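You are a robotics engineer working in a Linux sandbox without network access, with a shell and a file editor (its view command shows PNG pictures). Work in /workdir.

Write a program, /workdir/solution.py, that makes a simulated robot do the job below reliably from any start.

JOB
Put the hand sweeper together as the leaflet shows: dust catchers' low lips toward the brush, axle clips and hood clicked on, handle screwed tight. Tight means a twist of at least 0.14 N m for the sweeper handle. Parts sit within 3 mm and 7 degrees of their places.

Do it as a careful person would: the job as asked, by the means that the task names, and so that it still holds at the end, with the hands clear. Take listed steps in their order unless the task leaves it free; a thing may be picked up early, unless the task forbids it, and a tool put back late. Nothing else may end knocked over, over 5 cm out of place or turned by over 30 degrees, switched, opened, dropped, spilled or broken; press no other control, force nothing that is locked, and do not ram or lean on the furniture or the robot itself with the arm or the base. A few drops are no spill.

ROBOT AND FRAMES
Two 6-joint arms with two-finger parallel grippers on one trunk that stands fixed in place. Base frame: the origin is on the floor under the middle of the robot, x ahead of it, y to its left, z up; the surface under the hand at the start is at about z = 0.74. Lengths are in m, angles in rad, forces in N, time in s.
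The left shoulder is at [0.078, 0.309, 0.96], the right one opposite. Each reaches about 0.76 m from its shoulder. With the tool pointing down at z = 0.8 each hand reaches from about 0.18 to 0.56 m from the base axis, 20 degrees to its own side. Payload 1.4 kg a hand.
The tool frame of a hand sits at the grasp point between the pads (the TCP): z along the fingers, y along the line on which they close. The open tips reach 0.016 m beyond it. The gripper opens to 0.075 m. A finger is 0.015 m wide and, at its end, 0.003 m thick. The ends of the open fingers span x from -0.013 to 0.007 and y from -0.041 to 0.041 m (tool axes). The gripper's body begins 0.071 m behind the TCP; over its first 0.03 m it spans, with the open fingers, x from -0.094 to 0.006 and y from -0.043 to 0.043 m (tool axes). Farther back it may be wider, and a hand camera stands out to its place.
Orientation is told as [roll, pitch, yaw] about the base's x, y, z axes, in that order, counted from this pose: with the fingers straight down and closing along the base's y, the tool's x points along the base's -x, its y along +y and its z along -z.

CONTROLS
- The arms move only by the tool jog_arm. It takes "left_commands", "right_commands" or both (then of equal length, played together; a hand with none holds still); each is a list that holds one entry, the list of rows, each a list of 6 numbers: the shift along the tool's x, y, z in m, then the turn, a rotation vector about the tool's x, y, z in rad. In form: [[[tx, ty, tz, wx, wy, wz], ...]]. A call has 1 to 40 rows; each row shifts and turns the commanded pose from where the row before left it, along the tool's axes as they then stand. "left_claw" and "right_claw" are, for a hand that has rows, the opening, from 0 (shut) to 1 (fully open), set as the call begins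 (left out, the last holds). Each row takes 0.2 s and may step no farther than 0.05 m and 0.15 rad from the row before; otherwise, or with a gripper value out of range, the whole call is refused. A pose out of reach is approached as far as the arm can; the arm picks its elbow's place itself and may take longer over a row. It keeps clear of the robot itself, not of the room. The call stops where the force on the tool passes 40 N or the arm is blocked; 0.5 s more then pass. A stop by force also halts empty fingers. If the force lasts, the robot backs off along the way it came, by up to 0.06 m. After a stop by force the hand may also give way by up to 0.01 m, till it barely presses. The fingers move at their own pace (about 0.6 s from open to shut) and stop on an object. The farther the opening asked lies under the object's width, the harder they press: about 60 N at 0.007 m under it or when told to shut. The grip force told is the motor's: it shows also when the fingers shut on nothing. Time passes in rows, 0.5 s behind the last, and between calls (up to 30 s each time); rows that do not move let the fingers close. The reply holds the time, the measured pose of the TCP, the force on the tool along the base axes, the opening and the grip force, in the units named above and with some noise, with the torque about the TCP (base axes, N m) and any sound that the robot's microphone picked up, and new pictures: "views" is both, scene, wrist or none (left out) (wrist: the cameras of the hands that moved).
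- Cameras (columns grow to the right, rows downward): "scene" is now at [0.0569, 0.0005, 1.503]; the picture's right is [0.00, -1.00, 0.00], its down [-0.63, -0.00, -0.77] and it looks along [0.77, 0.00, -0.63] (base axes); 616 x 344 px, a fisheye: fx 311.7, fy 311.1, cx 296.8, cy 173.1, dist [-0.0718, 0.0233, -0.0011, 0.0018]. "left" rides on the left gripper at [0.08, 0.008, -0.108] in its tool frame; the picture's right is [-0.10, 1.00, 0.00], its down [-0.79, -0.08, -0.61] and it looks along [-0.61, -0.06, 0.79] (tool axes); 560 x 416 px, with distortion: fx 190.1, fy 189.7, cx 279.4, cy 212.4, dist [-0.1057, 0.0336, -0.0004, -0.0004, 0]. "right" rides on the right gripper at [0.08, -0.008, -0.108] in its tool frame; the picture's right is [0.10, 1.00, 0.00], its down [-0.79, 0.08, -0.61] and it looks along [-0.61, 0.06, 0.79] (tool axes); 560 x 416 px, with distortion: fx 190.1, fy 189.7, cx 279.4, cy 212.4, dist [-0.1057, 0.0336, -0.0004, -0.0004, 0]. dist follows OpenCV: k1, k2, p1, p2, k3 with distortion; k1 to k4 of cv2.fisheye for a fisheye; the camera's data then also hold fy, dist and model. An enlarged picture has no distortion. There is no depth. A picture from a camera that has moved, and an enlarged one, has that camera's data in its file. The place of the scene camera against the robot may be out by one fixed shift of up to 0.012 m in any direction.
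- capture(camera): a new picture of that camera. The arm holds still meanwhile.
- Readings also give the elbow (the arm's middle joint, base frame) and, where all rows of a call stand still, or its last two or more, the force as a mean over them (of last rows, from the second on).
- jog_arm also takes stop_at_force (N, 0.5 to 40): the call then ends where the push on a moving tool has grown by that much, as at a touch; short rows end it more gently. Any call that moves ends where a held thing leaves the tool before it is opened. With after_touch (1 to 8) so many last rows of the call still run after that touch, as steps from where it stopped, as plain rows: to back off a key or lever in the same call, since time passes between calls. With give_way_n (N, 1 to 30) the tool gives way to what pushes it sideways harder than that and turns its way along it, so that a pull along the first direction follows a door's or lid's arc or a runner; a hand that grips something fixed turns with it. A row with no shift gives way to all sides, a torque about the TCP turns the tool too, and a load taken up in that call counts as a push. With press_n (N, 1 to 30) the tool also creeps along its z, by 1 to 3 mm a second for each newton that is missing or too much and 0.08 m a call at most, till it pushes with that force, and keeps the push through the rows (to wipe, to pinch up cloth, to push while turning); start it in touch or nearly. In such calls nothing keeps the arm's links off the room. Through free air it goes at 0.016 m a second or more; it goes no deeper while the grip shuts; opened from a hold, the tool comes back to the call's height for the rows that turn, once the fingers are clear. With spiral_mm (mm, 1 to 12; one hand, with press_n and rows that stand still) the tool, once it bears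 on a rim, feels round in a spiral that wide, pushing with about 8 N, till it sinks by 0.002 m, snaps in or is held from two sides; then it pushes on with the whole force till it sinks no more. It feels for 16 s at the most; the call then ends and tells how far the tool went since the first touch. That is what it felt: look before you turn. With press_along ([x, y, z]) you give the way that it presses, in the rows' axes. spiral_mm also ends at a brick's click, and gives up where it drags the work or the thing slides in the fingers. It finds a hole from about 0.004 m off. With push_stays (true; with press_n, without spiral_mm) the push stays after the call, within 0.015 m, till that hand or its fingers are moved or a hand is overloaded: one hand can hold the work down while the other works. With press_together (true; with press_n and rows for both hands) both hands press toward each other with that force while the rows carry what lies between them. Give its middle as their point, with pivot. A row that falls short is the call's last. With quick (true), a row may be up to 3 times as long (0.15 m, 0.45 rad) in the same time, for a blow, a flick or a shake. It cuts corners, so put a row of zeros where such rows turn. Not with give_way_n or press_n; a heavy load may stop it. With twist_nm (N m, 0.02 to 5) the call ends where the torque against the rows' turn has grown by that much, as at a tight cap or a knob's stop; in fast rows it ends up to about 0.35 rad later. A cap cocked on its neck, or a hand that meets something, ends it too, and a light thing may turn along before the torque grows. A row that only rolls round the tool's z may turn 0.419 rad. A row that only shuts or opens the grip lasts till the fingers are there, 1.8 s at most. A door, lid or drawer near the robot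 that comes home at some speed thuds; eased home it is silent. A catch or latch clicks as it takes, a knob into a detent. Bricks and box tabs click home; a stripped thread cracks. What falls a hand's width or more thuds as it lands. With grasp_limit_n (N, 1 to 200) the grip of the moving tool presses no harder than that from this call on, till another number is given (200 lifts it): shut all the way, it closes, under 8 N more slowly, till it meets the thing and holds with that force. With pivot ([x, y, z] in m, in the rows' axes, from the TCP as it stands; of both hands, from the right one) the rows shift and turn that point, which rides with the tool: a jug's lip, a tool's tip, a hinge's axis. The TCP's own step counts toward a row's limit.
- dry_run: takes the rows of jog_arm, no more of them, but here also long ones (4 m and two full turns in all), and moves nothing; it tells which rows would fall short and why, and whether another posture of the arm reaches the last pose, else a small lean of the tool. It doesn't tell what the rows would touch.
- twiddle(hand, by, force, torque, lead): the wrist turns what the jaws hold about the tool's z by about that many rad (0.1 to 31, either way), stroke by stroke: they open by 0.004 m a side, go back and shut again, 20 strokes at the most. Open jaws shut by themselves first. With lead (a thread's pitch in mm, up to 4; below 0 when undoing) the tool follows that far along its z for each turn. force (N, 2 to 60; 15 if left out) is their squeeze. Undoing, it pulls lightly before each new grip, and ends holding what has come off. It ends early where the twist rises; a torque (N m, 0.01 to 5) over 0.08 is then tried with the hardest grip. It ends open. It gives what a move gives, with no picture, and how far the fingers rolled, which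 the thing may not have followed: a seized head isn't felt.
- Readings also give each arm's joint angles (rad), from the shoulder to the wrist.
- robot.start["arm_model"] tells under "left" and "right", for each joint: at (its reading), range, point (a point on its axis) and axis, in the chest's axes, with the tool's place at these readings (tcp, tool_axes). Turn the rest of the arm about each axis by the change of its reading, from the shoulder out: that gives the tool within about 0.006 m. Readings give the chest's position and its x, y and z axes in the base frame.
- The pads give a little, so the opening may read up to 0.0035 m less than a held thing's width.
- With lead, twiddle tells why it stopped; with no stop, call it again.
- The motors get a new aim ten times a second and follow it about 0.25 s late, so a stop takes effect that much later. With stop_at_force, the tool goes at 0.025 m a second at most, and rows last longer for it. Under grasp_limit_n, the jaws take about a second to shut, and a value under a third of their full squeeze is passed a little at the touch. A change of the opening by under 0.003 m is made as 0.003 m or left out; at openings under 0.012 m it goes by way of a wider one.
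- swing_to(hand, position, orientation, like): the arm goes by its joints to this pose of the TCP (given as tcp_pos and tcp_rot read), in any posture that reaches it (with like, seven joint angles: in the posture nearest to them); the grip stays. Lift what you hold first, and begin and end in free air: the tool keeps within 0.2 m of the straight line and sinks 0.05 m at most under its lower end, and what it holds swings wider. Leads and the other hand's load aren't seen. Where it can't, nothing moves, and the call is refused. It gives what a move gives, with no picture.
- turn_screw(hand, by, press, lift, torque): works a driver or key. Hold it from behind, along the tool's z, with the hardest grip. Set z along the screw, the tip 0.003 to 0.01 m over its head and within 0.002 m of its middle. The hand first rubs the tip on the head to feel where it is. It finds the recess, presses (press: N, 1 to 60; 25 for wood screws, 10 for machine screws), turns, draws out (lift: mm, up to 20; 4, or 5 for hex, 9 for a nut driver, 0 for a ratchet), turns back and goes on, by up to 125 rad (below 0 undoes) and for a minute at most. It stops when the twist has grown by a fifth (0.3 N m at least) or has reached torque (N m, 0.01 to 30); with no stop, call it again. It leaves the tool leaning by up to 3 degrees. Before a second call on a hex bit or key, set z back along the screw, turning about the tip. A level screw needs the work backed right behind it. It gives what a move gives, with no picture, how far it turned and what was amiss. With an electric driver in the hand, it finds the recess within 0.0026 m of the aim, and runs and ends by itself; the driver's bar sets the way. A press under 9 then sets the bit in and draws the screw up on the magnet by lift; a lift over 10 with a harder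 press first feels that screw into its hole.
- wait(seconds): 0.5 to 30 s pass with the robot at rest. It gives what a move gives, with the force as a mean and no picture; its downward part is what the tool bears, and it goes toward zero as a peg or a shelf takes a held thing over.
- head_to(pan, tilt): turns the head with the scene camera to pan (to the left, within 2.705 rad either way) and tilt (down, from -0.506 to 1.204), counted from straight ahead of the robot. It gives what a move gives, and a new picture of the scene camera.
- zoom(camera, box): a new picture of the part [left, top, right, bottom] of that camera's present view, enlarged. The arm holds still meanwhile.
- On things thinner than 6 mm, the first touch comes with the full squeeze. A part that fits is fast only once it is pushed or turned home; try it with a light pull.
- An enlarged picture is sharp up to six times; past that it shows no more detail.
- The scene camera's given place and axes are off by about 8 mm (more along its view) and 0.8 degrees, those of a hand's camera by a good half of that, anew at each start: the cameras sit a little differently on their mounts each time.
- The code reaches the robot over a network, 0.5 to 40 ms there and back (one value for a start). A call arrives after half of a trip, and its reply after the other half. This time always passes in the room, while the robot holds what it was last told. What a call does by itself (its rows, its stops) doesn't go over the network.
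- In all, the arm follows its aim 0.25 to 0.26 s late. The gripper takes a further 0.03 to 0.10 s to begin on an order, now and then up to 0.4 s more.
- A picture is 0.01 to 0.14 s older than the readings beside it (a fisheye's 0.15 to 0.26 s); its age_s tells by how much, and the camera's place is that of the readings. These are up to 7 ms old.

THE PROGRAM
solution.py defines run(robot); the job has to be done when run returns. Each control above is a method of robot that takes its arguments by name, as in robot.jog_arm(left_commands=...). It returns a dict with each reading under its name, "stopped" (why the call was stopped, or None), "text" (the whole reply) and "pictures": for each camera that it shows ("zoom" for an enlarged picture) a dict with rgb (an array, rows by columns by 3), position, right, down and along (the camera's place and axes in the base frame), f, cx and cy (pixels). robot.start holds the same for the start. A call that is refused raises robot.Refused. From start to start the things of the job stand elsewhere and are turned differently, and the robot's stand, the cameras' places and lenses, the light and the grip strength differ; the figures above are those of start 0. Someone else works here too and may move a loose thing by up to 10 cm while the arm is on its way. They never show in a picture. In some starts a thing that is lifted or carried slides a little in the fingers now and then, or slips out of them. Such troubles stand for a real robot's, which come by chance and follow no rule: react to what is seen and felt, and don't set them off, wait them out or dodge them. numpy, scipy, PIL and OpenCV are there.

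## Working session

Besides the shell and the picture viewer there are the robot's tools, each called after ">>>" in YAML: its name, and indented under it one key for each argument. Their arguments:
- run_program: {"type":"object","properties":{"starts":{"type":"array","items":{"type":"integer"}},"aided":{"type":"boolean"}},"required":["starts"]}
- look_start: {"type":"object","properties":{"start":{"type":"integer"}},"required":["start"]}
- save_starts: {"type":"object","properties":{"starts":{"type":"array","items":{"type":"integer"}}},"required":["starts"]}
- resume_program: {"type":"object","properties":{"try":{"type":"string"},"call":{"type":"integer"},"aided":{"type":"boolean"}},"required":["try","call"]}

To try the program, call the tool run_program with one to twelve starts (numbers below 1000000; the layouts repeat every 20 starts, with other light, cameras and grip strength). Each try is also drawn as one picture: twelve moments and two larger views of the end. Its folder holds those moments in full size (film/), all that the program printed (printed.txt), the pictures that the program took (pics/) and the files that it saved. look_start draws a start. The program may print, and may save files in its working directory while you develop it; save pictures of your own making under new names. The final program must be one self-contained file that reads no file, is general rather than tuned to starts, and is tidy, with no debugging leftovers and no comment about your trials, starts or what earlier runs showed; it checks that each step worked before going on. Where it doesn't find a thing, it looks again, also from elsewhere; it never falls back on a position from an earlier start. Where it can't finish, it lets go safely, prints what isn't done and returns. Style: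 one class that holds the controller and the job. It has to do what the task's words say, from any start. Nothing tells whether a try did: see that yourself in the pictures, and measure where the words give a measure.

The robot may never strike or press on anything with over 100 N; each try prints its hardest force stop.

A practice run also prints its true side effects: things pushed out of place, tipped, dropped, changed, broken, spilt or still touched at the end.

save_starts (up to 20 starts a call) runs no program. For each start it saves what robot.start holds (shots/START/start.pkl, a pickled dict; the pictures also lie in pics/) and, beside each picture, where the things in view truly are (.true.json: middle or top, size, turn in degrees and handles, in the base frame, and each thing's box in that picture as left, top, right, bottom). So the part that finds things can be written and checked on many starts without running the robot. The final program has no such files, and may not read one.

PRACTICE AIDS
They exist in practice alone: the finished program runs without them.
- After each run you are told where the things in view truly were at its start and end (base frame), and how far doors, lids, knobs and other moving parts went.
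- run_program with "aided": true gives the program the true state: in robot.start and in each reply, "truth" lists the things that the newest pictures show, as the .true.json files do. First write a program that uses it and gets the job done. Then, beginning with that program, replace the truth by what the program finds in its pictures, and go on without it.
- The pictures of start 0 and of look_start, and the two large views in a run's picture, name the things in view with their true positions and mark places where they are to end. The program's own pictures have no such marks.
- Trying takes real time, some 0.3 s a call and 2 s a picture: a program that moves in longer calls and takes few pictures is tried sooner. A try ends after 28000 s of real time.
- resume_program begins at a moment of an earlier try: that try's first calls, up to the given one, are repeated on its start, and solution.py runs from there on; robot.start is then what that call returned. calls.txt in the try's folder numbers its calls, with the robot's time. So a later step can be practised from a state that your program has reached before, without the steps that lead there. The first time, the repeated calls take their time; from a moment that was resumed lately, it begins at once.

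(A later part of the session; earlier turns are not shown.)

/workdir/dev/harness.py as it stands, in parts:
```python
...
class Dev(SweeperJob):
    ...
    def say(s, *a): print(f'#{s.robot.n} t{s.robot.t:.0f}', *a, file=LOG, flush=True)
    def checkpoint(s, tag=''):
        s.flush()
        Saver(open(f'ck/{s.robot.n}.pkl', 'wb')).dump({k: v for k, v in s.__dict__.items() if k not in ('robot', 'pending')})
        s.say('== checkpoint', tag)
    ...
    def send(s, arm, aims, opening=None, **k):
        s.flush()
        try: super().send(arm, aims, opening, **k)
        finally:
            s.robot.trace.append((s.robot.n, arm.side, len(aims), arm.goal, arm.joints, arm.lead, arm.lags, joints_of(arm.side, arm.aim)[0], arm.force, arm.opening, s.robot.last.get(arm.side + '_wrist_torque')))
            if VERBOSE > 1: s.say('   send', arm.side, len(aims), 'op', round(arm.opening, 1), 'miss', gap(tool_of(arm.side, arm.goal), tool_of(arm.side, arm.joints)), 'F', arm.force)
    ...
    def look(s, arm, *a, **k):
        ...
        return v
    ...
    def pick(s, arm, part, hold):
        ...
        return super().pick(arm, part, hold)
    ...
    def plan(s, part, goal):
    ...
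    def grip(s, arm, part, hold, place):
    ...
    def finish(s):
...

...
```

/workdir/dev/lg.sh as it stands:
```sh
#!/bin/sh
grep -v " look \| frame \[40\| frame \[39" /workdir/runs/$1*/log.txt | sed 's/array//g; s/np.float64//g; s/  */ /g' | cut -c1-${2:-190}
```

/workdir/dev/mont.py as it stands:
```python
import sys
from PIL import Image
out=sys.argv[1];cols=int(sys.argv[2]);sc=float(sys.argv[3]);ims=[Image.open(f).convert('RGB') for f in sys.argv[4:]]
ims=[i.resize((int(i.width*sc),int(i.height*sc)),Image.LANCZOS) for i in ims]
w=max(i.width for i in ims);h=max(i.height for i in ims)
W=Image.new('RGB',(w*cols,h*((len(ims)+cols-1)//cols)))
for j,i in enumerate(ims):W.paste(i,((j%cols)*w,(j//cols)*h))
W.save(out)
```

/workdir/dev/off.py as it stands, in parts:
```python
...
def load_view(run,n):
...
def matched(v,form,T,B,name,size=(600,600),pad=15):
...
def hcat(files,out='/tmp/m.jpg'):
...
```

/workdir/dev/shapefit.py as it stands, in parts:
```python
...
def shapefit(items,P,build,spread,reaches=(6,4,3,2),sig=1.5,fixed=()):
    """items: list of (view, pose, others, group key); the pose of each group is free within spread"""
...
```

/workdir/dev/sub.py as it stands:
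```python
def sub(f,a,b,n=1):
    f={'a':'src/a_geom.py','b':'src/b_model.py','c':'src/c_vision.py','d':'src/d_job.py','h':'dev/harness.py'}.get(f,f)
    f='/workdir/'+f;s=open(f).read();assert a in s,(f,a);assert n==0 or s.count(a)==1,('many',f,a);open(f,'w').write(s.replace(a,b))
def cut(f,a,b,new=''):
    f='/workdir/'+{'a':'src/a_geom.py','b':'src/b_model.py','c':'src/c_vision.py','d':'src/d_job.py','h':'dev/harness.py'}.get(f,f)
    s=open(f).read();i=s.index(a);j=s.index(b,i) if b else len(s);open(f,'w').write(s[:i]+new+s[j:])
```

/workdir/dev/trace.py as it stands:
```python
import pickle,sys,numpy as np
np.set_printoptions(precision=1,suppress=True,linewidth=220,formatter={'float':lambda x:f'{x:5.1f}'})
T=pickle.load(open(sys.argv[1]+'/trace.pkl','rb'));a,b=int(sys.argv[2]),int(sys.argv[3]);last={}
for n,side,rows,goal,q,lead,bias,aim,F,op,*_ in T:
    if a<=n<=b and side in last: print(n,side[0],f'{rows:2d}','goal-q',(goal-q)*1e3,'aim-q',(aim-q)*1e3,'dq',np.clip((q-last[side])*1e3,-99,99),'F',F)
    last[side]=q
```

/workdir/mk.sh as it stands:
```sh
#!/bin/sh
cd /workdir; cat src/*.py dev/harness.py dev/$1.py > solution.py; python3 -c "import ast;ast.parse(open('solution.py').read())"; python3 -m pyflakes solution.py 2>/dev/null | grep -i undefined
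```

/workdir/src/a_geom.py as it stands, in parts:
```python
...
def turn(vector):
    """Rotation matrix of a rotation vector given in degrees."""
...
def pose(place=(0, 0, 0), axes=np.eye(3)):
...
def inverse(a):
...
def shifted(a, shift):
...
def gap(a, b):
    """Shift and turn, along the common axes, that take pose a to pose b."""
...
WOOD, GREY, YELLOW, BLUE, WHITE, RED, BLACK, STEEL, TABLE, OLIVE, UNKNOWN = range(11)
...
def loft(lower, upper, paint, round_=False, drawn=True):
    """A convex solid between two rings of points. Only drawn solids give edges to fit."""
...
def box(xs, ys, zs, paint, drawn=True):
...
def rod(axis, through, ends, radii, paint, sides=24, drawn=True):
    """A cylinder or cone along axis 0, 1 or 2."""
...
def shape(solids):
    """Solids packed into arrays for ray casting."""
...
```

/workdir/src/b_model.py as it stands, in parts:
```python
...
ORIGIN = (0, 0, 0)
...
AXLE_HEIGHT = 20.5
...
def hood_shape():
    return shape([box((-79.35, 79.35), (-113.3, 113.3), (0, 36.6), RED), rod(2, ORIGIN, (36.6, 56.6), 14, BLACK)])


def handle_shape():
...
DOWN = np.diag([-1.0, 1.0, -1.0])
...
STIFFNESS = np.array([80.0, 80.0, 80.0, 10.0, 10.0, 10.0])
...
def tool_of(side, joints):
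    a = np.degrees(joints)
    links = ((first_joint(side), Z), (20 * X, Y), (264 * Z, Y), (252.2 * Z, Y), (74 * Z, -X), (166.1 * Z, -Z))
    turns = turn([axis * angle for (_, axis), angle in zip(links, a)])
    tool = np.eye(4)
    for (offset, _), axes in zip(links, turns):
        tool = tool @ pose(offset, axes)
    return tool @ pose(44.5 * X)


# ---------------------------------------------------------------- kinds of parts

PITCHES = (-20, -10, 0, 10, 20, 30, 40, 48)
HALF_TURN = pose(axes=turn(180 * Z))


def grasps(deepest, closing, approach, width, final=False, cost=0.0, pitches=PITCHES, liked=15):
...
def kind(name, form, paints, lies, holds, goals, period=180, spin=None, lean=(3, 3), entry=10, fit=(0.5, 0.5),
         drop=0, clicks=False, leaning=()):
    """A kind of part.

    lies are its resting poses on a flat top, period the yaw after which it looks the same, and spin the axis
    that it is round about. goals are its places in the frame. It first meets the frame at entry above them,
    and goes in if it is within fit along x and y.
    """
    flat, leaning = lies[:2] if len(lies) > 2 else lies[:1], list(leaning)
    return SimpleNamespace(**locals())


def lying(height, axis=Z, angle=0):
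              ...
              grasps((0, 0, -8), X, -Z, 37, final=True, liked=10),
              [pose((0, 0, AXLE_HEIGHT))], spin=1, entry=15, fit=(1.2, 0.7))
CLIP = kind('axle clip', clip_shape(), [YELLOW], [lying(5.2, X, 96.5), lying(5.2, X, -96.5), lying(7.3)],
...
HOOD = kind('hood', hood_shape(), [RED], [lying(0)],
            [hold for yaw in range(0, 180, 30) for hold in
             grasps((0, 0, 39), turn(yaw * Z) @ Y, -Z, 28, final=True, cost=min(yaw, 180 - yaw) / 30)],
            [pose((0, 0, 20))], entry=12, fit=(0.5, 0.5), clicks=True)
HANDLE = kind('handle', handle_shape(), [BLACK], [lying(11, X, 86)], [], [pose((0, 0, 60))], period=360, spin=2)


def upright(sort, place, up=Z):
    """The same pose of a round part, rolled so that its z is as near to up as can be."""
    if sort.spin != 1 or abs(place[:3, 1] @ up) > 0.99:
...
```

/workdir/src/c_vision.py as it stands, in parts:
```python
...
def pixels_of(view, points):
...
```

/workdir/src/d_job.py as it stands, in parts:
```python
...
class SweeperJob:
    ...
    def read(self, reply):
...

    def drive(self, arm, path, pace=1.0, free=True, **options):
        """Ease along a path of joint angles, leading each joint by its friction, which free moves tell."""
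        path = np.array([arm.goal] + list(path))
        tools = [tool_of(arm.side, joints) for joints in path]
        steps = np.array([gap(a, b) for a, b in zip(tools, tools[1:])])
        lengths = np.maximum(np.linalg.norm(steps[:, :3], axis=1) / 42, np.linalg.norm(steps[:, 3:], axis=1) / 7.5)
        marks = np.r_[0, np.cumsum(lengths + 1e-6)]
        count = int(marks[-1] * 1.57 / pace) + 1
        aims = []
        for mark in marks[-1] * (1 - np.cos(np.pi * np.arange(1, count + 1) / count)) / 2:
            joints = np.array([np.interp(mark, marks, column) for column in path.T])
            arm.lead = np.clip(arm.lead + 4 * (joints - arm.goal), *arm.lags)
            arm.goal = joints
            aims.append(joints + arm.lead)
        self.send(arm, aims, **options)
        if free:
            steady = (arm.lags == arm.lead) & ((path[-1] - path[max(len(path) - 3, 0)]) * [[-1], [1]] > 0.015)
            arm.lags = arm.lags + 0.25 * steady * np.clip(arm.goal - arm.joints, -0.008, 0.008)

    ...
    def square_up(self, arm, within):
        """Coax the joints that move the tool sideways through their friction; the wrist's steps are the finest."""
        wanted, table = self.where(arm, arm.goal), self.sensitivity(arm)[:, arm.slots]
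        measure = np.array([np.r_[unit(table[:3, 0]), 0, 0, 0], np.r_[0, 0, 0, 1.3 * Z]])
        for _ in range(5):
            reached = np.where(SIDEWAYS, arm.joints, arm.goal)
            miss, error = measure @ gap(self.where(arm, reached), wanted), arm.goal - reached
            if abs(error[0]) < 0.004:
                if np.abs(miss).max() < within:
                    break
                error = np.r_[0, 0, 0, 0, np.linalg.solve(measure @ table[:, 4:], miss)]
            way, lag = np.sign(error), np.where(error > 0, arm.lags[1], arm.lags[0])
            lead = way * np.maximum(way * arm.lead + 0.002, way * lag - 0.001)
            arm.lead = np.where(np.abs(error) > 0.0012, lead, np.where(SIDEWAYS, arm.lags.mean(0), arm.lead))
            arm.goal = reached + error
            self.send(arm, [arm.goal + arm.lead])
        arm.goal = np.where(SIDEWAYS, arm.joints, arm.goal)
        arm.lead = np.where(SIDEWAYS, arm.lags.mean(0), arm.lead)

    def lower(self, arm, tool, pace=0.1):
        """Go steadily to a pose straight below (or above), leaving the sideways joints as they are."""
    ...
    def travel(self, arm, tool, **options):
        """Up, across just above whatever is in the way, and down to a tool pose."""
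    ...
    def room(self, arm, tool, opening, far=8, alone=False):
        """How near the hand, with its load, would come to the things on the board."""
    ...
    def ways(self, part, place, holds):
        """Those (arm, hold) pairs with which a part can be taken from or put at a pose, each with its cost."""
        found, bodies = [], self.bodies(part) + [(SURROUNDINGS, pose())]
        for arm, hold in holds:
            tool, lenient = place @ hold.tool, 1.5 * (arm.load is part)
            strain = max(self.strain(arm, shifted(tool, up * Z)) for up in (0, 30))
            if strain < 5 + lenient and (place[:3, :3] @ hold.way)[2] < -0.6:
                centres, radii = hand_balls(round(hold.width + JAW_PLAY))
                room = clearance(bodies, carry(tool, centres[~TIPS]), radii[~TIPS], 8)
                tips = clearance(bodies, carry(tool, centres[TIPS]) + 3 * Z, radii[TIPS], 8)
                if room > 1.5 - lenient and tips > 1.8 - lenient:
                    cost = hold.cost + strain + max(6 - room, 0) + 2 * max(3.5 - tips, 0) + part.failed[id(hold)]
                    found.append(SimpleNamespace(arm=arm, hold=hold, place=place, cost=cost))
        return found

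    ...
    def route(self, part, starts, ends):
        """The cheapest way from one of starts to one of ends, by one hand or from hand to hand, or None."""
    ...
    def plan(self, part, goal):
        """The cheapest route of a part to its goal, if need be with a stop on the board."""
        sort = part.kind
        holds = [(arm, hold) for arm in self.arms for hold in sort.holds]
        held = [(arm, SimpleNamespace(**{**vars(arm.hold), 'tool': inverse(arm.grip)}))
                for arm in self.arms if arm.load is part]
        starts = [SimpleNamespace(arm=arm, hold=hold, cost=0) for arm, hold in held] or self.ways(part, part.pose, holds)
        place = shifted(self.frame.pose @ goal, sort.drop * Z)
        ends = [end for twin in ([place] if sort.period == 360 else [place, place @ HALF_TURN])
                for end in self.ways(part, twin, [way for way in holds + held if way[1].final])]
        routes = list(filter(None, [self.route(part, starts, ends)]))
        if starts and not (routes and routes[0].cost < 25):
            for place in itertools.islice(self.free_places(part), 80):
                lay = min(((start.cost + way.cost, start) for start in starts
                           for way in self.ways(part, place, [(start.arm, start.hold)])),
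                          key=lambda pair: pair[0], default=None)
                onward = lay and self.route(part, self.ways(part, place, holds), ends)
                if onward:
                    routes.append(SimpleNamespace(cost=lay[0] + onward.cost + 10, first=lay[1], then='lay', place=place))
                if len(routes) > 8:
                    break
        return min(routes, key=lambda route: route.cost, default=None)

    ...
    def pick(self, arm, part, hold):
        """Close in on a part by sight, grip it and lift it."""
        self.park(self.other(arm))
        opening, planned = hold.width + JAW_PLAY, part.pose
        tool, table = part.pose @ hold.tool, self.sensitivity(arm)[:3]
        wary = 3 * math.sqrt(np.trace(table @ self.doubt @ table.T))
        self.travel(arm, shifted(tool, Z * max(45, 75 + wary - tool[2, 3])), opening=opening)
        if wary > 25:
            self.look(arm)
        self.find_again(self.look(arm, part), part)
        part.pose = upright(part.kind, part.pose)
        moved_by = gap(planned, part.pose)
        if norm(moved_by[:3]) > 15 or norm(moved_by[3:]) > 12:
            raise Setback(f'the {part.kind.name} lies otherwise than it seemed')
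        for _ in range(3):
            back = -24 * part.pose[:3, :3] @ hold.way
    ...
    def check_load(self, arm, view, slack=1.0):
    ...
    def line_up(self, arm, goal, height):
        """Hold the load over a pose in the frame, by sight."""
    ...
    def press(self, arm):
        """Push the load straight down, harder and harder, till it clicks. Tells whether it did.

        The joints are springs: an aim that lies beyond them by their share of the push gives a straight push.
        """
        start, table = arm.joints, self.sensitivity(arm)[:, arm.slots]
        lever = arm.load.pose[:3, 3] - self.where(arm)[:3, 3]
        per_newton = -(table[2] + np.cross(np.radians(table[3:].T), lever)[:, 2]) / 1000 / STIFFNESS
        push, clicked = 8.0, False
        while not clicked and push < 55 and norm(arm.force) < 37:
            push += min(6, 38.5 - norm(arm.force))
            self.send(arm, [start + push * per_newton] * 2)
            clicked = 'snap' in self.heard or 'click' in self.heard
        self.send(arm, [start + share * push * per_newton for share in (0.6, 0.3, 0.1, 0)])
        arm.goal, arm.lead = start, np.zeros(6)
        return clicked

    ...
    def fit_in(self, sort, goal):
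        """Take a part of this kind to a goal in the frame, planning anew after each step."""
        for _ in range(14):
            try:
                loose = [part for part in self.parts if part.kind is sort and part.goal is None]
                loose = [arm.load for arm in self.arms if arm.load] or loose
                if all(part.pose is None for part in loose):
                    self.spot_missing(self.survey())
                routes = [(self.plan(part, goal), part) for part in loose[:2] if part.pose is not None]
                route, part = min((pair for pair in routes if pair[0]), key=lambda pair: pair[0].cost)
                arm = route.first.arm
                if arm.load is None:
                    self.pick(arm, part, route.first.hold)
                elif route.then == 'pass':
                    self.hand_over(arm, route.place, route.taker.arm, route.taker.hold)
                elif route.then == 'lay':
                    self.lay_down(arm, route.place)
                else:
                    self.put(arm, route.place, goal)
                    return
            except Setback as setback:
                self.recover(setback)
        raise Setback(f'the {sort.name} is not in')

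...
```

```bash
cd /workdir; dev/lg.sh 019; cd runs/019_start0/ov; python3 /workdir/dev/mont.py /tmp/m.jpg 3 0.6 $(ls *.jpg | tail -9)
```

```text
#264 t0 plan brush comb (1.9, 'left', 'put', ([65.07, 0.05, 15.98, 0.02, -0.03, 0.07])) cpu 0.1
#264 t0 plan brush comb (2.2, 'left', 'put', ([65.07, 0.05, 15.98, 0.02, -0.03, 0.07])) cpu 0.1
#264 t0 PICK left brush comb [ -55.1 -265.4 2. 0. 0. 0. ] tool [ 0. -30. 0.]
#266 t381 refit brush comb [(0.99, 231)] [ -55.29 -265.4 2.07 -0.01 0.06 0.01] by [-0.19 0. 0.07 -0.01 0.06 0.01]
#266 t381 find brush comb [(0.99, 231)] [ -55.29 -265.4 2.07 -0.01 0.06 0.01]
#268 t382 refit brush comb [(0.99, 214)] [ -55.29 -265.33 2.14 -0.03 0.09 0.03] by [-0. 0.07 0.07 -0.02 0.03 0.02]
#269 t385 GRIP miss [-0.55 -2.46 -0.82 0.13 -0.13 0.04]
#272 t388 load [(0.92, 206)] in frame [ -96.45 -265.01 27.36 0.01 -0.26 -0.16] by [ 0.44 -0.27 0.35 -0.36 -0.51 -0. ] op 30.8
#272 t388 plan brush comb (0.4, 'left', 'put', ([65.07, 0.05, 15.98, 0.02, -0.03, 0.07])) cpu 0.0
#274 t393 load [(0.8, 215)] in frame [27.29 -1.09 57.95 -0.44 -0.58 0.45] by [-0.14 -0.01 0.12 0.17 0.17 0.06] op 30.8
#276 t394 load [(0.76, 214)] in frame [26. -0.61 44.74 -0.25 -0.12 0.16] by [-0.04 -0.06 -0.08 -0.08 0.1 0.04] op 30.8
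#279 t400 LET GO at [26.04 0.4 16.07 0.09 0.02 0.13] F [0.3 0.1 3.2]
#282 t402 refit brush comb [(0.97, 200)] [64.92 0.33 16.1 0.07 0.32 0.05] by [-0.24 0.18 0.22 0.05 0.35 -0.01]
#282 t402 == checkpoint brush comb
#282 t402 plan brush comb (2.2, 'left', 'put', ([15.16, 0.1 , 15.85, 0.02, -0.03, 0.05])) cpu 0.1
#282 t402 PICK left brush comb [ -15.1 -265.4 2. 0. 0. 0. ] tool [ 0. -40. 0.]
#284 t406 refit brush comb [(1.0, 260)] [ -15.31 -265.13 1.95 -0.03 0.01 0.02] by [-0.21 0.27 -0.05 -0.03 0.01 0.02]
#284 t406 find brush comb [(1.0, 260)] [ -15.31 -265.13 1.95 -0.03 0.01 0.02]
#286 t407 refit brush comb [(1.0, 278)] [ -15.18 -265.09 1.97 -0.03 0.03 0.02] by [ 0.12 0.04 0.02 0. 0.02 -0. ]
#287 t410 GRIP miss [-0.68 -3.31 -2.4 0.33 -0.08 -0.19]
#290 t413 load [(0.93, 207)] in frame [ -55.19 -265.39 26.52 0.22 -0.02 -0.14] by [-0.01 -0.23 1.06 -0.27 -0.03 -0.22] op 30.8
#290 t413 plan brush comb (1.0, 'left', 'put', ([15.16, 0.1 , 15.85, 0.02, -0.03, 0.05])) cpu 0.1
#292 t418 load [(0.77, 211)] in frame [-24.33 -0.84 54.88 -0.52 0.38 0.24] by [-0.3 -0.23 -0.42 -0.38 0.76 0.22] op 30.8
#295 t420 load [(0.88, 202)] in frame [-26.71 -0.42 42.84 0.7 -0.13 -0.38] by [ 0.09 0.2 0.44 0.42 -0.09 -0.15] op 30.8
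#301 t427 LET GO at [-23.62 -0.18 15.89 0.11 -0.43 0.18] F [-1. 0.2 4.5]
#304 t430 refit brush comb [(0.86, 200)] [15.35 0.31 16.27 -0.19 -0.98 -0.3 ] by [ 0.19 0.09 0.42 -0.2 -0.94 -0.35]
#304 t430 == checkpoint brush comb
#304 t430 plan hood (0.1, 'left', 'put', ([40.16, 0.24, 19.87, 0.01, -0.04, 0.05])) cpu 0.2
#304 t430 PICK left hood [ 70.24 274.19 1.97 -0.27 0.64 -0.18] tool [ -0.29 -19.36 -0.08]
#306 t434 find hood [(0.86, 270), (0.85, 270), (0.86, 270), (0.86, 270)] [ 71.89 275.43 -0.06 0.48 1.01 0.14]
#308 t435 refit hood [(0.84, 253)] [ 71.63 275.52 0.08 0.54 0.89 0.26] by [-0.26 0.09 0.14 0.06 -0.12 0.12]
#309 t438 GRIP miss [ 0.84 0.4 -0.63 0.05 -0. -0.09]
#312 t441 load [(0.76, 220)] in frame [ 20.55 273.18 16.77 -0.03 2.57 0.32] by [ 0.24 -0.3 1.04 -0.08 -0.58 -0.2 ] op 27.7
#312 t441 plan hood (0.0, 'left', 'put', ([40.16, 0.24, 19.87, 0.01, -0.04, 0.05])) cpu 0.1
#314 t446 load [(0.71, 208)] in frame [-6.99 1.81 44.98 0.73 1.2 -0.13] by [ 0.04 0.09 0.1 0.08 -0.14 0. ] op 27.7
#319 t450 load [(0.63, 218)] in frame [-6.79 3.05 31.26 0.98 1.29 0.05] by [-0.04 -0.11 -0.05 -0.14 0.08 -0.05] op 27.7
#325 t456 PRESS from [-0.43 -0.81 22.45 -0.07 -0.1 -0.04]
 #329 jog_arm {'heard': 'snap'}
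#330 t461 pressed [[3.0, -1.0, 14.0], [2.0, -0.0, 18.0], [-1.0, 1.0, 24.0], [1.0, -2.0, 26.0], [-4.0, 1.0, 0.0]] [-0.04 -1.01 21.51 -0.21 -0.43 -0.09]
#330 t461 LET GO at [-0.04 -1.01 21.51 -0.21 -0.43 -0.09] F [-3.7 1.1 0.3]
#333 t464 refit hood [(0.79, 248)] [39.73 0.44 21.71 0.21 0.72 0.09] by [-0.43 0.2 1.84 0.19 0.75 0.04]
#333 t464 == checkpoint hood
#333 t464 cpu 11 offsets [([ 0.84, -0.06, 1.09, 2.51, 0.74, 4.42]), ([ 0.14, 1.04, -0.11, 1.6 , 1.66, 1.23])] board [458.55 152.87 746.45 0.07 0.41 0.96] lags [[[-8.0, -13.0, -18.0, -3.0, -9
```

View /tmp/m.jpg

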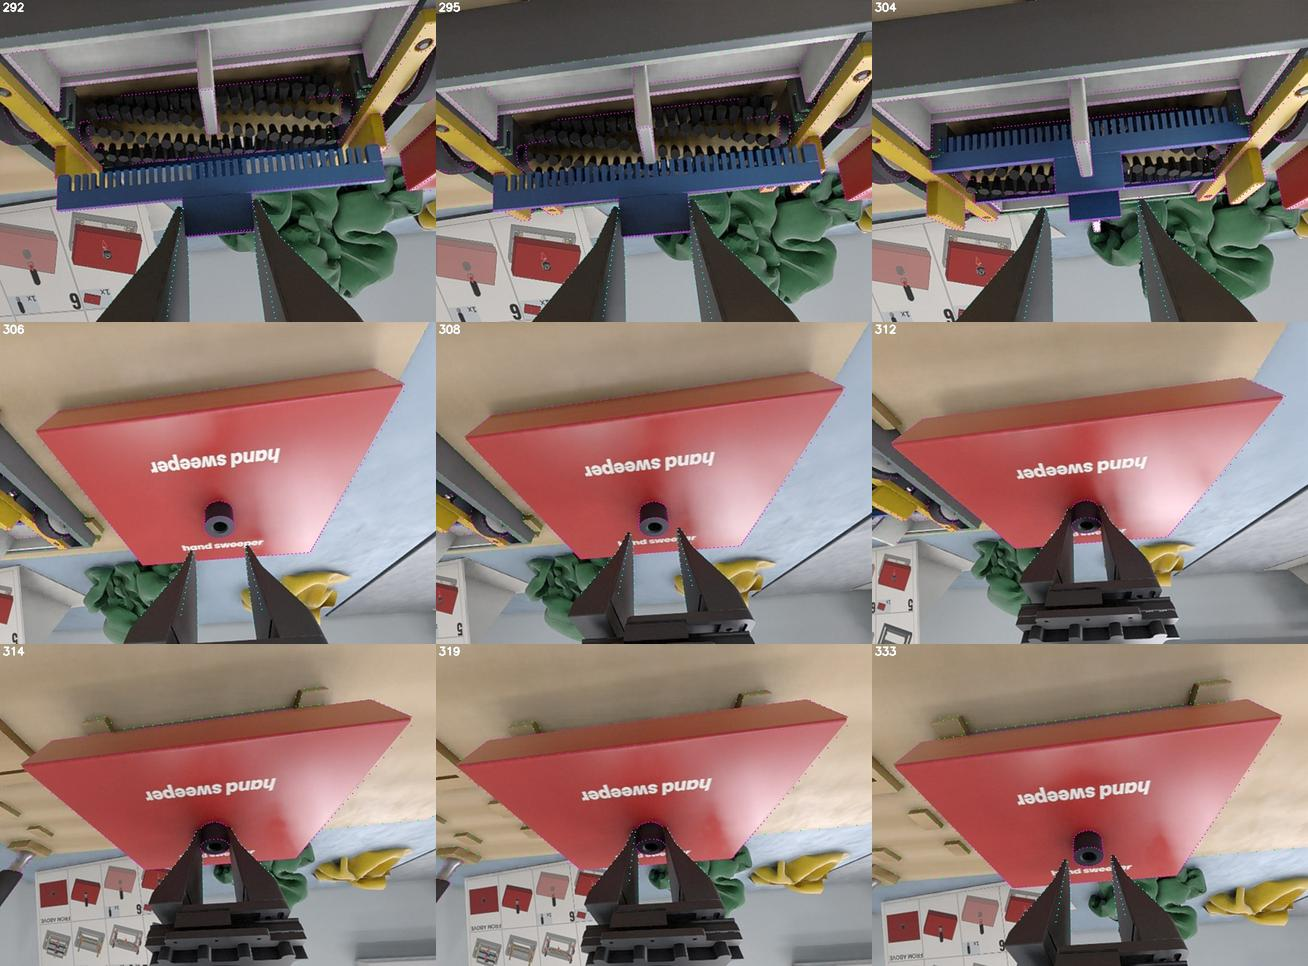

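```bash
cd /workdir; python3 dev/trace.py runs/019_start0 305 325; python3 dev/trace.py runs/013_start0 100 117; cat dev/shapefit.py
```

```text
305 l 12 goal-q [ -1.0   9.8 -12.4   8.0  -0.5  -3.6] aim-q [  6.9  20.8 -27.9  17.9  -9.8 -11.5] dq [ 99.0  99.0 -99.0  99.0 -99.0 -99.0] F [ -4.6  -1.1  -0.6]
307 l  2 goal-q [ -3.6  13.5 -20.0  15.6   1.9  -2.1] aim-q [-11.5  26.5 -17.0  11.4   6.4   2.1] dq [ -4.8  36.1  32.0 -69.7  17.5   2.5] F [  2.7   1.1   1.1]
309 l  7 goal-q [ -1.8   3.6  -5.1   1.2   1.4   0.1] aim-q [ -2.3  18.6  -4.0  -1.0   6.4   4.4] dq [  0.0  41.8  31.5 -65.9   3.3  -1.6] F [ -2.4  -0.7   1.6]
310 l  3 goal-q [ -1.8   3.4  -8.6   9.6  -3.1  -2.2] aim-q [ -2.3  18.3  -7.6   7.4   1.9   2.1] dq [  0.0   0.2   3.6  -8.4   4.5   2.3] F [  1.6   0.4   2.2]
311 l  6 goal-q [ -2.0 -11.6 -23.9   0.4  -3.5  -4.9] aim-q [ -3.2 -24.4 -41.4  12.3   1.5  -0.6] dq [  0.0 -27.2 -35.7  99.0   0.4   2.9] F [ -0.7  -0.8  -4.0]
313 l 21 goal-q [  1.2 -12.3 -14.0  -4.1  -0.3  -4.6] aim-q [ -6.7   2.7 -12.9  -6.3   4.6  -0.3] dq [-99.0 -99.0  88.5  22.8  99.0  99.0] F [  0.7  -0.3  -2.1]
315 l  2 goal-q [  4.0 -11.2 -12.0   0.3  -0.5  -1.5] aim-q [  5.2   1.8 -13.0  -3.0 -10.0   2.8] dq [ -0.5  17.1  21.7 -39.9  -4.4   1.0] F [  1.8  -0.8  -1.7]
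316 l  1 goal-q [  0.0 -13.1 -11.1  -2.4   4.4  -0.7] aim-q [ -0.1  -0.2 -12.1  -5.6   8.4  -3.0] dq [  0.0   2.0  -0.9   2.7   6.1  -0.0] F [  1.5  -1.4  -1.8]
317 l  1 goal-q [  0.0 -14.6 -11.5  -1.1   2.2  -1.5] aim-q [ -0.1  -1.6 -12.5  -4.4   8.2  -3.9] dq [  0.0   1.4   0.4  -1.3   2.2   0.7] F [ -1.3   0.8  -2.3]
318 l  1 goal-q [  0.0 -14.1 -12.6   0.8  -0.8  -0.4] aim-q [ -0.1  -1.1 -13.6  -2.5   7.2  -8.2] dq [  0.0  -0.4   1.1  -1.9   3.0  -1.2] F [  0.8  -0.7  -2.6]
320 l  1 goal-q [  1.8 -14.3  -9.0  -4.1   7.4  -0.9] aim-q [  9.4  -3.3 -12.0  -7.2  -2.1  -3.8] dq [  1.4   1.0  -1.4   1.4 -15.5   0.7] F [ -0.9   0.2  -1.9]
321 l  1 goal-q [  0.0 -14.0  -9.9  -2.7   3.7  -0.5] aim-q [ -0.1  -3.0 -12.8  -5.9   7.7  -2.9] dq [  0.0  -0.3   0.8  -1.3   8.6   0.2] F [  1.4  -0.8  -2.2]
322 l  1 goal-q [  0.0 -14.1 -10.2  -2.4   3.5  -1.2] aim-q [ -0.1  -3.1 -13.2  -5.6   9.5  -3.5] dq [  0.0   0.0   0.3  -0.3   0.2   0.5] F [  0.0   0.0  -1.9]
323 l  1 goal-q [  0.0 -14.2  -9.5  -4.5  -2.0  -0.6] aim-q [ -0.1  -3.2 -12.5  -7.6   5.9  -8.5] dq [  0.0   0.1  -0.7   2.1   5.5  -0.6] F [ -0.6  -0.2  -3.7]
324 l  6 goal-q [  0.0  -2.2  -5.0   5.8  10.3  -0.2] aim-q [ -0.1   8.8  -8.0   2.6   8.1  -2.5] dq [  0.0   7.1  22.1 -55.9 -10.3   0.2] F [  1.2  -0.3   1.9]
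325 l  4 goal-q [  0.0  10.8   4.4 -13.3   7.2  -0.2] aim-q [ -0.1  21.8   1.4 -16.5   5.0  -2.5] dq [  0.0   0.5   5.9  -9.7   3.1   0.0] F [  2.6  -1.9   4.4]
101 l  2 goal-q [  2.4   2.1  -2.7  -0.6  -2.4  -5.0] aim-q [ -7.4  13.7   6.1  -6.6  -9.4   3.0] dq [ -2.2  30.7  31.2 -60.2  -5.0   4.5] F [ -0.2  -0.4   0.1]
103 l  7 goal-q [  2.5   0.5   1.7  -2.0  -0.9  -1.8] aim-q [ -7.2  12.6   9.8  -8.2  -7.9   6.3] dq [ -0.2  39.6  26.0 -66.9  -1.8  -1.3] F [  0.1   0.1   1.9]
104 l  3 goal-q [  2.5   1.5  -3.7   9.9  -5.6  -3.9] aim-q [ -7.2  13.6   4.4   3.8 -12.6   4.1] dq [  0.0  -1.0   5.4 -11.9   4.7   2.2] F [  0.9  -0.5   1.9]
105 l  6 goal-q [  2.5  -9.0  -5.6   1.1  -3.8  -6.1] aim-q [ -7.2 -21.8 -14.1   7.4 -10.8   1.9] dq [  0.0 -35.7 -38.1  94.9  -1.8   2.2] F [  0.7   0.3  -2.3]
107 l 22 goal-q [ -0.7   0.0  -2.7  -0.8  -2.8  -1.1] aim-q [  7.7  12.2   5.4  -6.9  -9.7  -8.2] dq [ 99.0 -85.0  99.0  99.0 -99.0 -99.0] F [  0.2  -0.3   0.7]
109 l  2 goal-q [ -1.9   0.3  -6.7   1.6  -0.8   1.4] aim-q [  1.7  12.4   0.7  -4.8   4.6  -5.8] dq [  0.0  19.5  28.3 -39.8   8.1  -7.1] F [ -0.1   0.6   0.4]
110 l  1 goal-q [  0.0  -1.1  -5.3   0.7  -6.0  -2.8] aim-q [ -0.7  11.1   2.1  -5.7 -12.0  -2.4] dq [  0.0   1.4  -1.4   0.9   0.1   2.8] F [ -0.3   0.4   0.6]
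111 l  1 goal-q [  0.0  -2.1  -5.2   2.0  -0.4   4.1] aim-q [ -0.7  10.0   2.2  -4.3  -8.4  -2.1] dq [  0.0   1.0  -0.1  -1.4  -5.6  -6.8] F [  0.1  -0.6   0.8]
113 l  1 goal-q [ -1.8  -0.8  -7.6   5.8  -0.1   0.8] aim-q [-10.7  11.4  -3.4  -0.2   5.3   8.9] dq [ -0.2   0.7   1.5  -5.0   5.1   4.9] F [  3.5  -0.4   0.2]
114 l  1 goal-q [  0.0  -0.2  -9.7   7.0  -2.9   1.4] aim-q [ -0.7  12.0  -5.6   1.1  -8.9   1.8] dq [  0.0  -0.6   2.1  -1.2  -2.3  -1.9] F [ -1.2  -0.4   0.8]
115 l  1 goal-q [  0.0  -1.8  -8.6   3.3  -0.5  -3.9] aim-q [ -0.7  10.4  -4.4  -2.6  -8.4   3.2] dq [  0.0   1.6  -1.1   3.7  -2.5   5.3] F [  0.3  -0.9  -0.6]
116 l  6 goal-q [  0.0   4.9  -9.4   5.6  -1.7  -0.0] aim-q [ -0.7  17.2  -3.6  -0.4  -2.4   0.4] dq [  0.0  15.9  19.1 -43.2   1.7   0.0] F [ -3.1   0.1  -0.8]
117 l  5 goal-q [  0.0   7.4   2.2  -7.6  -3.8   1.4] aim-q [ -0.7  19.7   7.9 -13.5  -4.6   1.8] dq [  0.0  18.5   1.4 -20.9   2.1  -1.4] F [  0.0   0.0   1.6]
exec(open('/workdir/dev/off.py').read())
def shapefit(items,P,build,spread,reaches=(6,4,3,2),sig=1.5,fixed=()):
    """items: list of (view, pose, others, group key); the pose of each group is free within spread"""
    names=[k for k in P if k not in fixed];P=dict(P);Pi=dict(P);keys=sorted({i[3] for i in items});M={k:np.eye(4) for k in keys}
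    for reach in reaches:
        F=build(P);Fs=[build({**P,k:P[k]+.01}) for k in names];n=len(names)+6*len(keys);rows=[];off=[];st=[];w=[]
        for v,T0,o,key in items:
            T=T0@M[key];s=edge_samples(v,[(F,T)],o+v.hidden_by,2,most=1500)
            if len(s.points)<5:continue
            r=np.zeros((len(s.points),n));pm=np.einsum('nck,nc->nk',pixel_motion(v,s.points,pose()),s.across)[:,:3]
            for j,f in enumerate(Fs):
                e=f.edges[s.source[:,1].astype(int)];t=s.source[:,2:3]
                r[:,j]=((carry(T,e[:,0]*(1-t)+e[:,1]*t)-s.points)/.01*pm).sum(1)
            g=len(names)+6*keys.index(key);r[:,g:g+6]=np.einsum('nck,nc->nk',pixel_motion(v,s.points,T),s.across)
            a,b=edge_candidates(v,s,reach);rows.append(r);off.append(a);st.append(b);w.append(s.weight)
        rows=np.concatenate(rows);cand=np.concatenate(off),np.concatenate(st);w=np.concatenate(w)
        pr=np.r_[np.full(len(names),1/sig**2),np.tile(1/np.square(spread),len(keys))]
        so=np.r_[[P[k]-Pi[k] for k in names],np.concatenate([screw_of(M[k]) for k in keys])];x=np.zeros(n)
        for width in np.geomspace(reach,1.2,8):
            o,worth=match(cand,rows@x,width);W=rows.T*worth*w/(1+width);H=W@rows+np.diag(pr);x=np.linalg.solve(H,W@o-pr*so)
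        for j,k in enumerate(names):P[k]+=x[j]
        for i,k in enumerate(keys):M[k]=M[k]@screw(x[len(names)+6*i:][:6])
        print(reach,len(rows),round((np.abs(o-rows@x)<1).mean(),2))
    sd=np.sqrt(np.diag(np.linalg.inv(H)))
    print(' '.join(f'{k}={P[k]:.2f}~{sd[j]:.2f}' for j,k in enumerate(names)))
    for k in keys:print(k,screw_of(M[k]))
    return P,M
```

```bash
cd /workdir; cat > /tmp/b.py <<'E'
exec(open('/workdir/dev/shapefit.py').read())
items=[]
for n,key,T in ((306,0,pose((72,275,0))),(308,0,pose((72,275,0))),(333,1,pose((40,0,22)))):
    v=load_view('019_start0',n);items.append((v,T,[b for b in v.bodies if b[0] is not HOOD.form],key))
for n in (98,77,35):
    v=load_view('013_start0',n);items.append((v,pose((72,275,0)),[b for b in v.bodies if b[0] is not HOOD.form],0))
def build(P):
    ring=lambda a,b,z:[(a,b,z),(-a,b,z),(-a,-b,z),(a,-b,z)]
    return shape([loft(ring(P['a'],P['b'],P['z0']),ring(P['a2'],P['b2'],P['h']),RED),rod(2,ORIGIN,(P['h'],P['H']),P['r'],BLACK)])
P,M=shapefit(items,dict(a=79.35,b=113.3,a2=79.35,b2=113.3,z0=0,h=36.6,H=56.6,r=14),build,[.3,.3,.05,.02,.02,.1])
v=items[2][0]
im=(255*(v.rgb/255)**.5).astype(np.uint8)[:,:,::-1];c=pixels_of(v,np.array([[40,0,78.]]))[0].astype(int)
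cv2.imwrite('/tmp/c1.png',cv2.resize(im[c[1]-50:c[1]+50,c[0]-50:c[0]+50],None,fx=5,fy=5,interpolation=cv2.INTER_CUBIC))
hcat([matched(v,build(P),items[2][1]@M[1],items[2][2],'/tmp/c0.png',(900,600)),'/tmp/c1.png'])
E
python3 /tmp/b.py
```

```text
6 1830 0.83
4 1822 0.84
3 1822 0.84
2 1822 0.84
a=79.41~0.14 b=114.05~0.16 a2=78.41~0.12 b2=112.25~0.08 z0=1.03~0.35 h=36.89~0.10 H=56.96~0.22 r=13.79~0.11
0 [-0.11  0.44  0.02  0.    0.01  0.03]
1 [-0.36  0.33 -0.02  0.   -0.    0.03]
```

View /tmp/m.jpg

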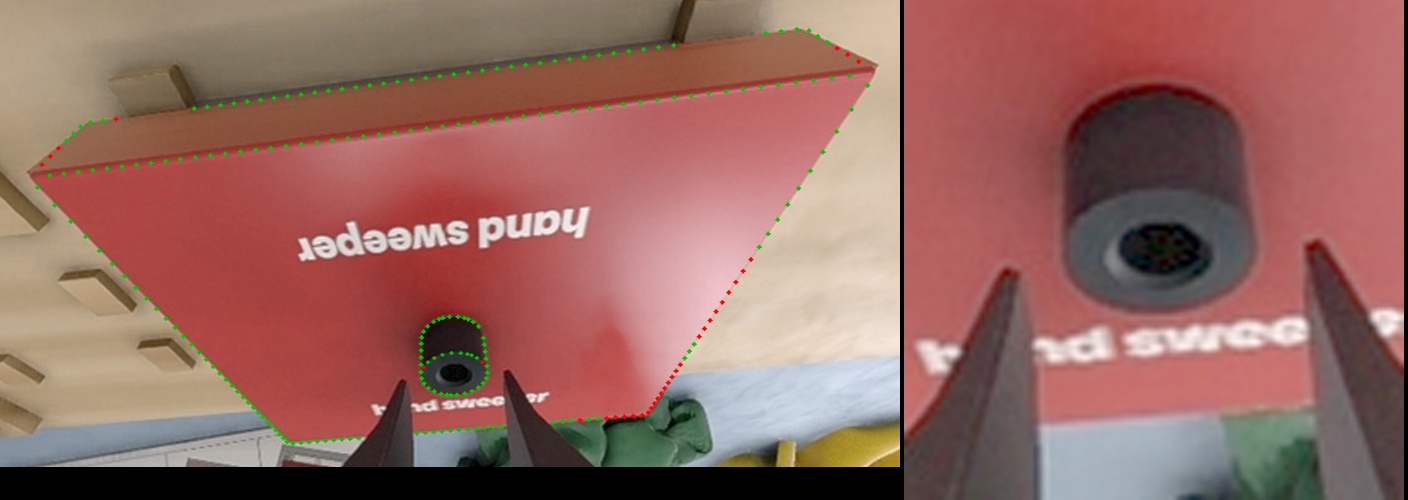

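```bash
cd /workdir; python3 - <<'E'
exec(open('dev/sub.py').read())
sub('b',"""    return shape([box((-79.35, 79.35), (-113.3, 113.3), (0, 36.6), RED), rod(2, ORIGIN, (36.6, 56.6), 14, BLACK)])""",
"""    rings = [[(x, y, z), (-x, y, z), (-x, -y, z), (x, -y, z)] for x, y, z in ((79.4, 113.9, 0.5), (78.4, 112.3, 36.8))]
    return shape([loft(*rings, RED), rod(2, ORIGIN, (36.8, 56.9), 13.9, BLACK)])""")
sub('b',"""    return tool @ pose(44.5 * X)
""",'''    return tool @ pose(44.5 * X)


def give(side, joints, point, push, twist=0.0):
    """How far the aim must lie beyond the springy joints for a point of the tool to push (N) and twist (N m) along z."""
    tool = tool_of(side, joints) @ pose(point)
    rates = np.array([gap(tool, tool_of(side, joints + nudge) @ pose(point)) for nudge in np.eye(6) * 1e-5]) * 1e5
    return (push * rates[:, 2] / 1000 + twist * np.radians(rates[:, 5])) / STIFFNESS
''')
sub('b',"""         drop=0, clicks=False, leaning=()):""","""         drop=0, clicks=False, leaning=(), weight=0.0):""")
sub('b',"""    flat, leaning = lies[:2] if len(lies) > 2 else lies[:1], list(leaning)
""","""    flat, leaning = lies[:2] if len(lies) > 2 else lies[:1], list(leaning)
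    twins = [pose(axes=turn(yaw * Z)) for yaw in range(0, 360, 15 if spin == 2 else period)]
""")
sub('b',"[pose((0, 0, 20))], entry=12, fit=(0.5, 0.5), clicks=True)","[pose((0, 0, 22))], entry=10, fit=(0.5, 0.5), clicks=True, weight=2.1)")
sub('b',"[pose((0, 0, AXLE_HEIGHT))], spin=1, entry=15, fit=(1.2, 0.7))","[pose((0, 0, AXLE_HEIGHT))], spin=1, entry=15, fit=(1.2, 0.7), weight=0.3)")
sub('b',"""HANDLE = kind('handle', handle_shape(), [BLACK], [lying(11, X, 86)], [], [pose((0, 0, 60))], period=360, spin=2)""",
"""HANDLE = kind('handle', handle_shape(), [BLACK], [lying(11, X, 86)],
              [SimpleNamespace(tool=pose(72 * Z, axes) @ pose((5, 0, -2)), width=26.8, way=axes[:, 2], final=True,
                               cost=((tilt - 55) / 20) ** 2)
               for tilt in (45, 55, 65) for axes in [turn(-tilt * Y) @ DOWN]],
              [pose((0, 0, 66))], period=360, spin=2, entry=13, weight=1.0)""")
sub('d',"(place[:3, :3] @ hold.way)[2] < -0.6","(place[:3, :3] @ hold.way)[2] < -0.4")
sub('d',"""        starts = [SimpleNamespace(arm=arm, hold=hold, cost=0) for arm, hold in held] or self.ways(part, part.pose, holds)
""","""        starts = [SimpleNamespace(arm=arm, hold=hold, cost=0) for arm, hold in held] or [
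            way for twin in (sort.twins if sort.spin == 2 else [pose()]) for way in self.ways(part, part.pose @ twin, holds)]
""")
sub('d',"""        ends = [end for twin in ([place] if sort.period == 360 else [place, place @ HALF_TURN])
                for end in self.ways(part, twin, [way for way in holds + held if way[1].final])]""",
"""        ends = [end for twin in sort.twins
                for end in self.ways(part, place @ twin, [way for way in holds + held if way[1].final])]""")
sub('d',"""                    self.pick(arm, part, route.first.hold)""","""                    part.pose = route.first.place
                    self.pick(arm, part, route.first.hold)""")
sub('d',"""        self.travel(arm, shifted(tool, Z * max(45, 75 + wary - tool[2, 3])), opening=opening)
""","""        above = shifted(tool, -20 * part.pose[:3, :3] @ hold.way + 25 * Z)
        while self.room(arm, above, opening, 60, alone=True) < min(wary + 12, 45) and above[2, 3] < 200:
            above = shifted(above, 10 * Z)
        self.travel(arm, above, opening=opening)
""")
sub('d',"""            aims.append(joints + arm.lead)
""","""            aims.append(joints + arm.lead + self.bearing(arm))
""")
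sub('d',"""            self.send(arm, [arm.goal + arm.lead])
""","""            self.send(arm, [arm.goal + arm.lead + self.bearing(arm)])
""")
sub('d',"""    def drive(self, arm, path,""",'''    def bearing(self, arm):
        """What the aim needs on top to bear the load's weight."""
        return give(arm.side, arm.goal, arm.grip[:3, 3], arm.load.kind.weight) if arm.load else 0

    def drive(self, arm, path,''')
cut('d','''        """Push the load straight down, harder and harder, till it clicks.''',"        push, clicked = 8.0",'''        """Push the load straight down, harder and harder, till it clicks. Tells whether it did."""
        start, per_newton = arm.joints, give(arm.side, arm.joints, arm.grip[:3, 3], -1)
''')
E
cat > dev/t3.py <<'E'
def run(robot):
    j=Dev(robot,'/workdir/runs/019_start0/ck/333.pkl')
    try:
        for p in j.parts:
            if p.kind is HOOD:p.pose=j.frame.pose@HOOD.goals[0]
        part=j.parts[7];goal=HANDLE.goals[0]
        r=j.plan(part,goal);arm=r.first.arm;part.pose=r.first.place
        j.pick(arm,part,r.first.hold)
        j.checkpoint('picked')
        r=j.plan(part,goal)
        seat=inverse(j.frame.pose)@r.place
        j.travel(arm, shifted(j.frame.pose @ seat, (HANDLE.entry + 20) * Z) @ inverse(arm.grip), pace=0.7)
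        j.check_load(arm, j.look(arm, part))
        j.line_up(arm, seat, HANDLE.entry + 9)
        j.checkpoint('lined')
        for h in (12,6,0,-4):
            j.lower(arm, shifted(j.frame.pose @ seat, h * Z) @ inverse(arm.grip))
            j.say('lowered',h,arm.force);j.check_load(arm, j.look(arm, part))
        j.checkpoint('in')
    finally:j.finish()
E
./mk.sh t3
```

```text
(no output)
```

>>> resume_program:
  try: "019_start0"
  call: 333

```text
start 0: the program ran to its end; ended at 497 s after 24 calls; force stops 0; side effects: sweeper handle is still touched; picture: runs/020_start0/film.png
truly, at the start (base frame, m): brush roller middle [0.352, -0.117, 0.769], turned 0.0 degrees; sweeper wheel middle [0.362, 0.238, 0.769], turned 0.0 degrees; sweeper wheel middle [0.362, 0.178, 0.769], turned 0.0 degrees; sweeper wheel middle [0.362, 0.118, 0.769], turned 0.0 degrees; sweeper wheel middle [0.362, 0.058, 0.769], turned 0.0 degrees; brush comb middle [0.417, -0.117, 0.769], turned -90.0 degrees; brush comb middle [0.457, -0.117, 0.769], turned -90.0 degrees; dust catcher middle [0.331, 0.354, 0.772], turned 84.0 degrees; dust catcher middle [0.422, 0.423, 0.772], turned -90.0 degrees; axle clip middle [0.538, -0.096, 0.753], turned -118.0 degrees; axle clip middle [0.604, -0.042, 0.753], turned 2.0 degrees; sweeper hood middle [0.544, 0.423, 0.777], turned -90.0 degrees; sweeper handle middle [0.597, -0.217, 0.82], turned -90.0 degrees; sweeper work board middle [0.472, 0.148, 0.756], turned -90.0 degrees; sweeper frame middle [0.512, 0.148, 0.766], turned -90.0 degrees
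truly, at the end (base frame, m): brush roller middle [0.512, 0.148, 0.77], turned 0.0 degrees; sweeper wheel middle [0.548, 0.242, 0.77], turned 0.0 degrees; sweeper wheel middle [0.476, 0.241, 0.77], turned 0.0 degrees; sweeper wheel middle [0.548, 0.056, 0.77], turned 0.0 degrees; sweeper wheel middle [0.476, 0.054, 0.77], turned 0.0 degrees; brush comb middle [0.537, 0.148, 0.783], turned -90.0 degrees; brush comb middle [0.487, 0.149, 0.783], turned -90.0 degrees; dust catcher middle [0.562, 0.148, 0.776], turned 90.0 degrees; dust catcher middle [0.462, 0.148, 0.776], turned -90.0 degrees; axle clip middle [0.512, 0.067, 0.788], turned -90.0 degrees; axle clip middle [0.512, 0.229, 0.788], turned -90.0 degrees; sweeper hood middle [0.512, 0.149, 0.801], turned -90.0 degrees; sweeper handle middle [0.514, 0.15, 0.894], turned -46.0 degrees; sweeper frame middle [0.512, 0.148, 0.766], turned -90.0 degrees; sweeper work board middle [0.472, 0.148, 0.756], turned -90.0 degrees; staff t-shirt middle [0.769, 0.254, 0.786], its own corners (two of the hem, then the upper outer ends) [[0.671, 0.296, 0.742], [0.702, 0.278, 0.741], [0.671, 0.215, 0.771], [0.673, 0.228, 0.744]], the middle of its top edge [0.827, 0.233, 0.819], 12% lying open
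```

```bash
cd /workdir; cat runs/020*/log.txt | cut -c1-190; cd runs/020_start0/ov; python3 /workdir/dev/mont.py /tmp/m.jpg 3 0.6 $(ls *.jpg | head -9)
```

```text
#333 t0 plan handle (0.0, 'right', 'put', array([40.13,  0.23, 65.87, -0.01, -0.04, 30.05])) cpu 0.1
#333 t0 PICK right handle [ 125. -365.    4.    0.    0.    0.] tool [  0. -55.   0.]
#336 t472  look right [(0.93, 27)] at [ 103.81 -367.11  177.65] surprise [ 0.02  0.1  -0.61  0.03  0.03  0.  ]
#336 t472   refit handle [(0.52, 123)] [ 125.12 -366.21    3.98    0.06    0.     -0.  ] by [ 0.12 -1.21 -0.02  0.06  0.   -0.  ]
#336 t472   find handle [(0.52, 123)] [ 125.12 -366.21    3.98    0.06    0.     -0.  ]
#338 t474  look right [(0.82, 130)] at [ 102.45 -366.46   89.92] surprise [ 0.88  1.4   2.62  0.06 -0.52  0.15]
#338 t474   refit handle [(0.64, 171)] [ 124.55 -365.67    4.01    0.02   -0.05   -0.  ] by [-0.57  0.55  0.03 -0.04 -0.05 -0.  ]
#339 t476  GRIP miss [-0.31  0.53  0.02 -0.1  -0.26  0.03]
#342 t480  look right [(1.0, 41)] at [ 121.45 -367.28  102.79] surprise [-0.8  -1.73 -1.93 -0.02  0.14 -0.25]
#342 t480   load [(0.54, 74)] in frame [  90.59 -369.66   34.13   -1.57   -4.08    0.06] by [ 4.69 -2.36  0.43 -1.79 -3.62  0.05] op 26.1
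#342 t480 == checkpoint picked
#342 t480 plan handle (0.0, 'right', 'put', array([40.13,  0.23, 65.87, -0.01, -0.04, 45.05])) cpu 0.1
#344 t486  look right [(0.98, 44)] at [ 36.58  -5.08 168.47] surprise [-0.64 -0.59 -1.68 -0.08  0.06 -0.08]
#344 t486   load [(0.44, 71)] in frame [ 0.4  -2.07 99.3  -0.1  -0.22 45.02] by [ 0.46  0.1   0.07  0.1  -0.22  0.02] op 26.1
#347 t488  look right [(1.0, 43)] at [ 37.47  -2.05 161.31] surprise [-0.16 -0.07 -0.61  0.02 -0.01  0.03]
#347 t488   frame [40.17  0.25 -0.13  0.01 -0.04  0.05]
#347 t488   load [(0.44, 70)] in frame [ 1.19  1.84 92.18  0.48 -0.68 45.09] by [-0.01 -0.08  0.   -0.06  0.01  0.  ] op 26.1
#349 t490 == checkpoint lined
#350 t491 lowered 12 [0.8 1.2 0.6]
#351 t491  look right [(0.98, 43)] at [ 37.24  -2.46 150.51] surprise [-0.38 -0.34 -0.32  0.05 -0.05 -0.03]
#351 t491   load [(0.42, 74)] in frame [-1.5  -1.66 80.91  0.28  2.22 45.09] by [-2.32 -2.94 -0.46 -2.08  1.81  0.15] op 26.1
#352 t493 lowered 6 [ 3.7  3.5 -0.1]
#353 t493  look right [(1.0, 39)] at [ 39.1   -0.7  147.94] surprise [-0.06 -0.17 -0.46  0.06 -0.05 -0.05]
#353 t493   load [(0.47, 65)] in frame [ 3.46  3.38 78.64  0.35 -1.5  45.09] by [-0.03  0.25  0.06  0.2  -0.01 -0.02] op 26.1
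#354 t495 lowered 0 [0.6 0.1 1.3]
#355 t495  look right [(1.0, 39)] at [ 39.12  -1.16 145.09] surprise [-0.51 -0.35 -0.8   0.07 -0.04  0.04]
#355 t495   load [(0.39, 63)] in frame [ 3.63  2.94 75.8   0.28 -1.62 45.01] by [0. 0. 0. 0. 0. 0.] op 26.1
#355 t495   load [(0.48, 64)] in frame [ 4.53  7.43 76.46  2.02 -4.53 44.7 ] by [ 0.89  4.49  0.67  3.29 -0.84 -0.21] op 26.1
#356 t497 lowered -4 [-3.6 -4.1 -0.5]
#357 t497  look right [(1.0, 40)] at [ 40.31   0.3  144.29] surprise [-0.55 -0.31 -0.73 -0.01  0.02  0.08]
#357 t497   load [(0.43, 62)] in frame [ 3.77  7.42 75.36  2.27 -2.55 44.75] by [-0.05  0.32  0.03  0.27  0.01 -0.01] op 26.1
#357 t497 == checkpoint in
#357 t497 cpu 5 offsets [array([0.86, 0.02, 1.  , 2.53, 0.75, 4.41]), array([ 0.17,  0.95, -0.05,  1.43,  1.68,  1.28])] board [458.92 153.08 746.31   0.08   0.42   0.98] lags [[[-8.0, -13.0
```

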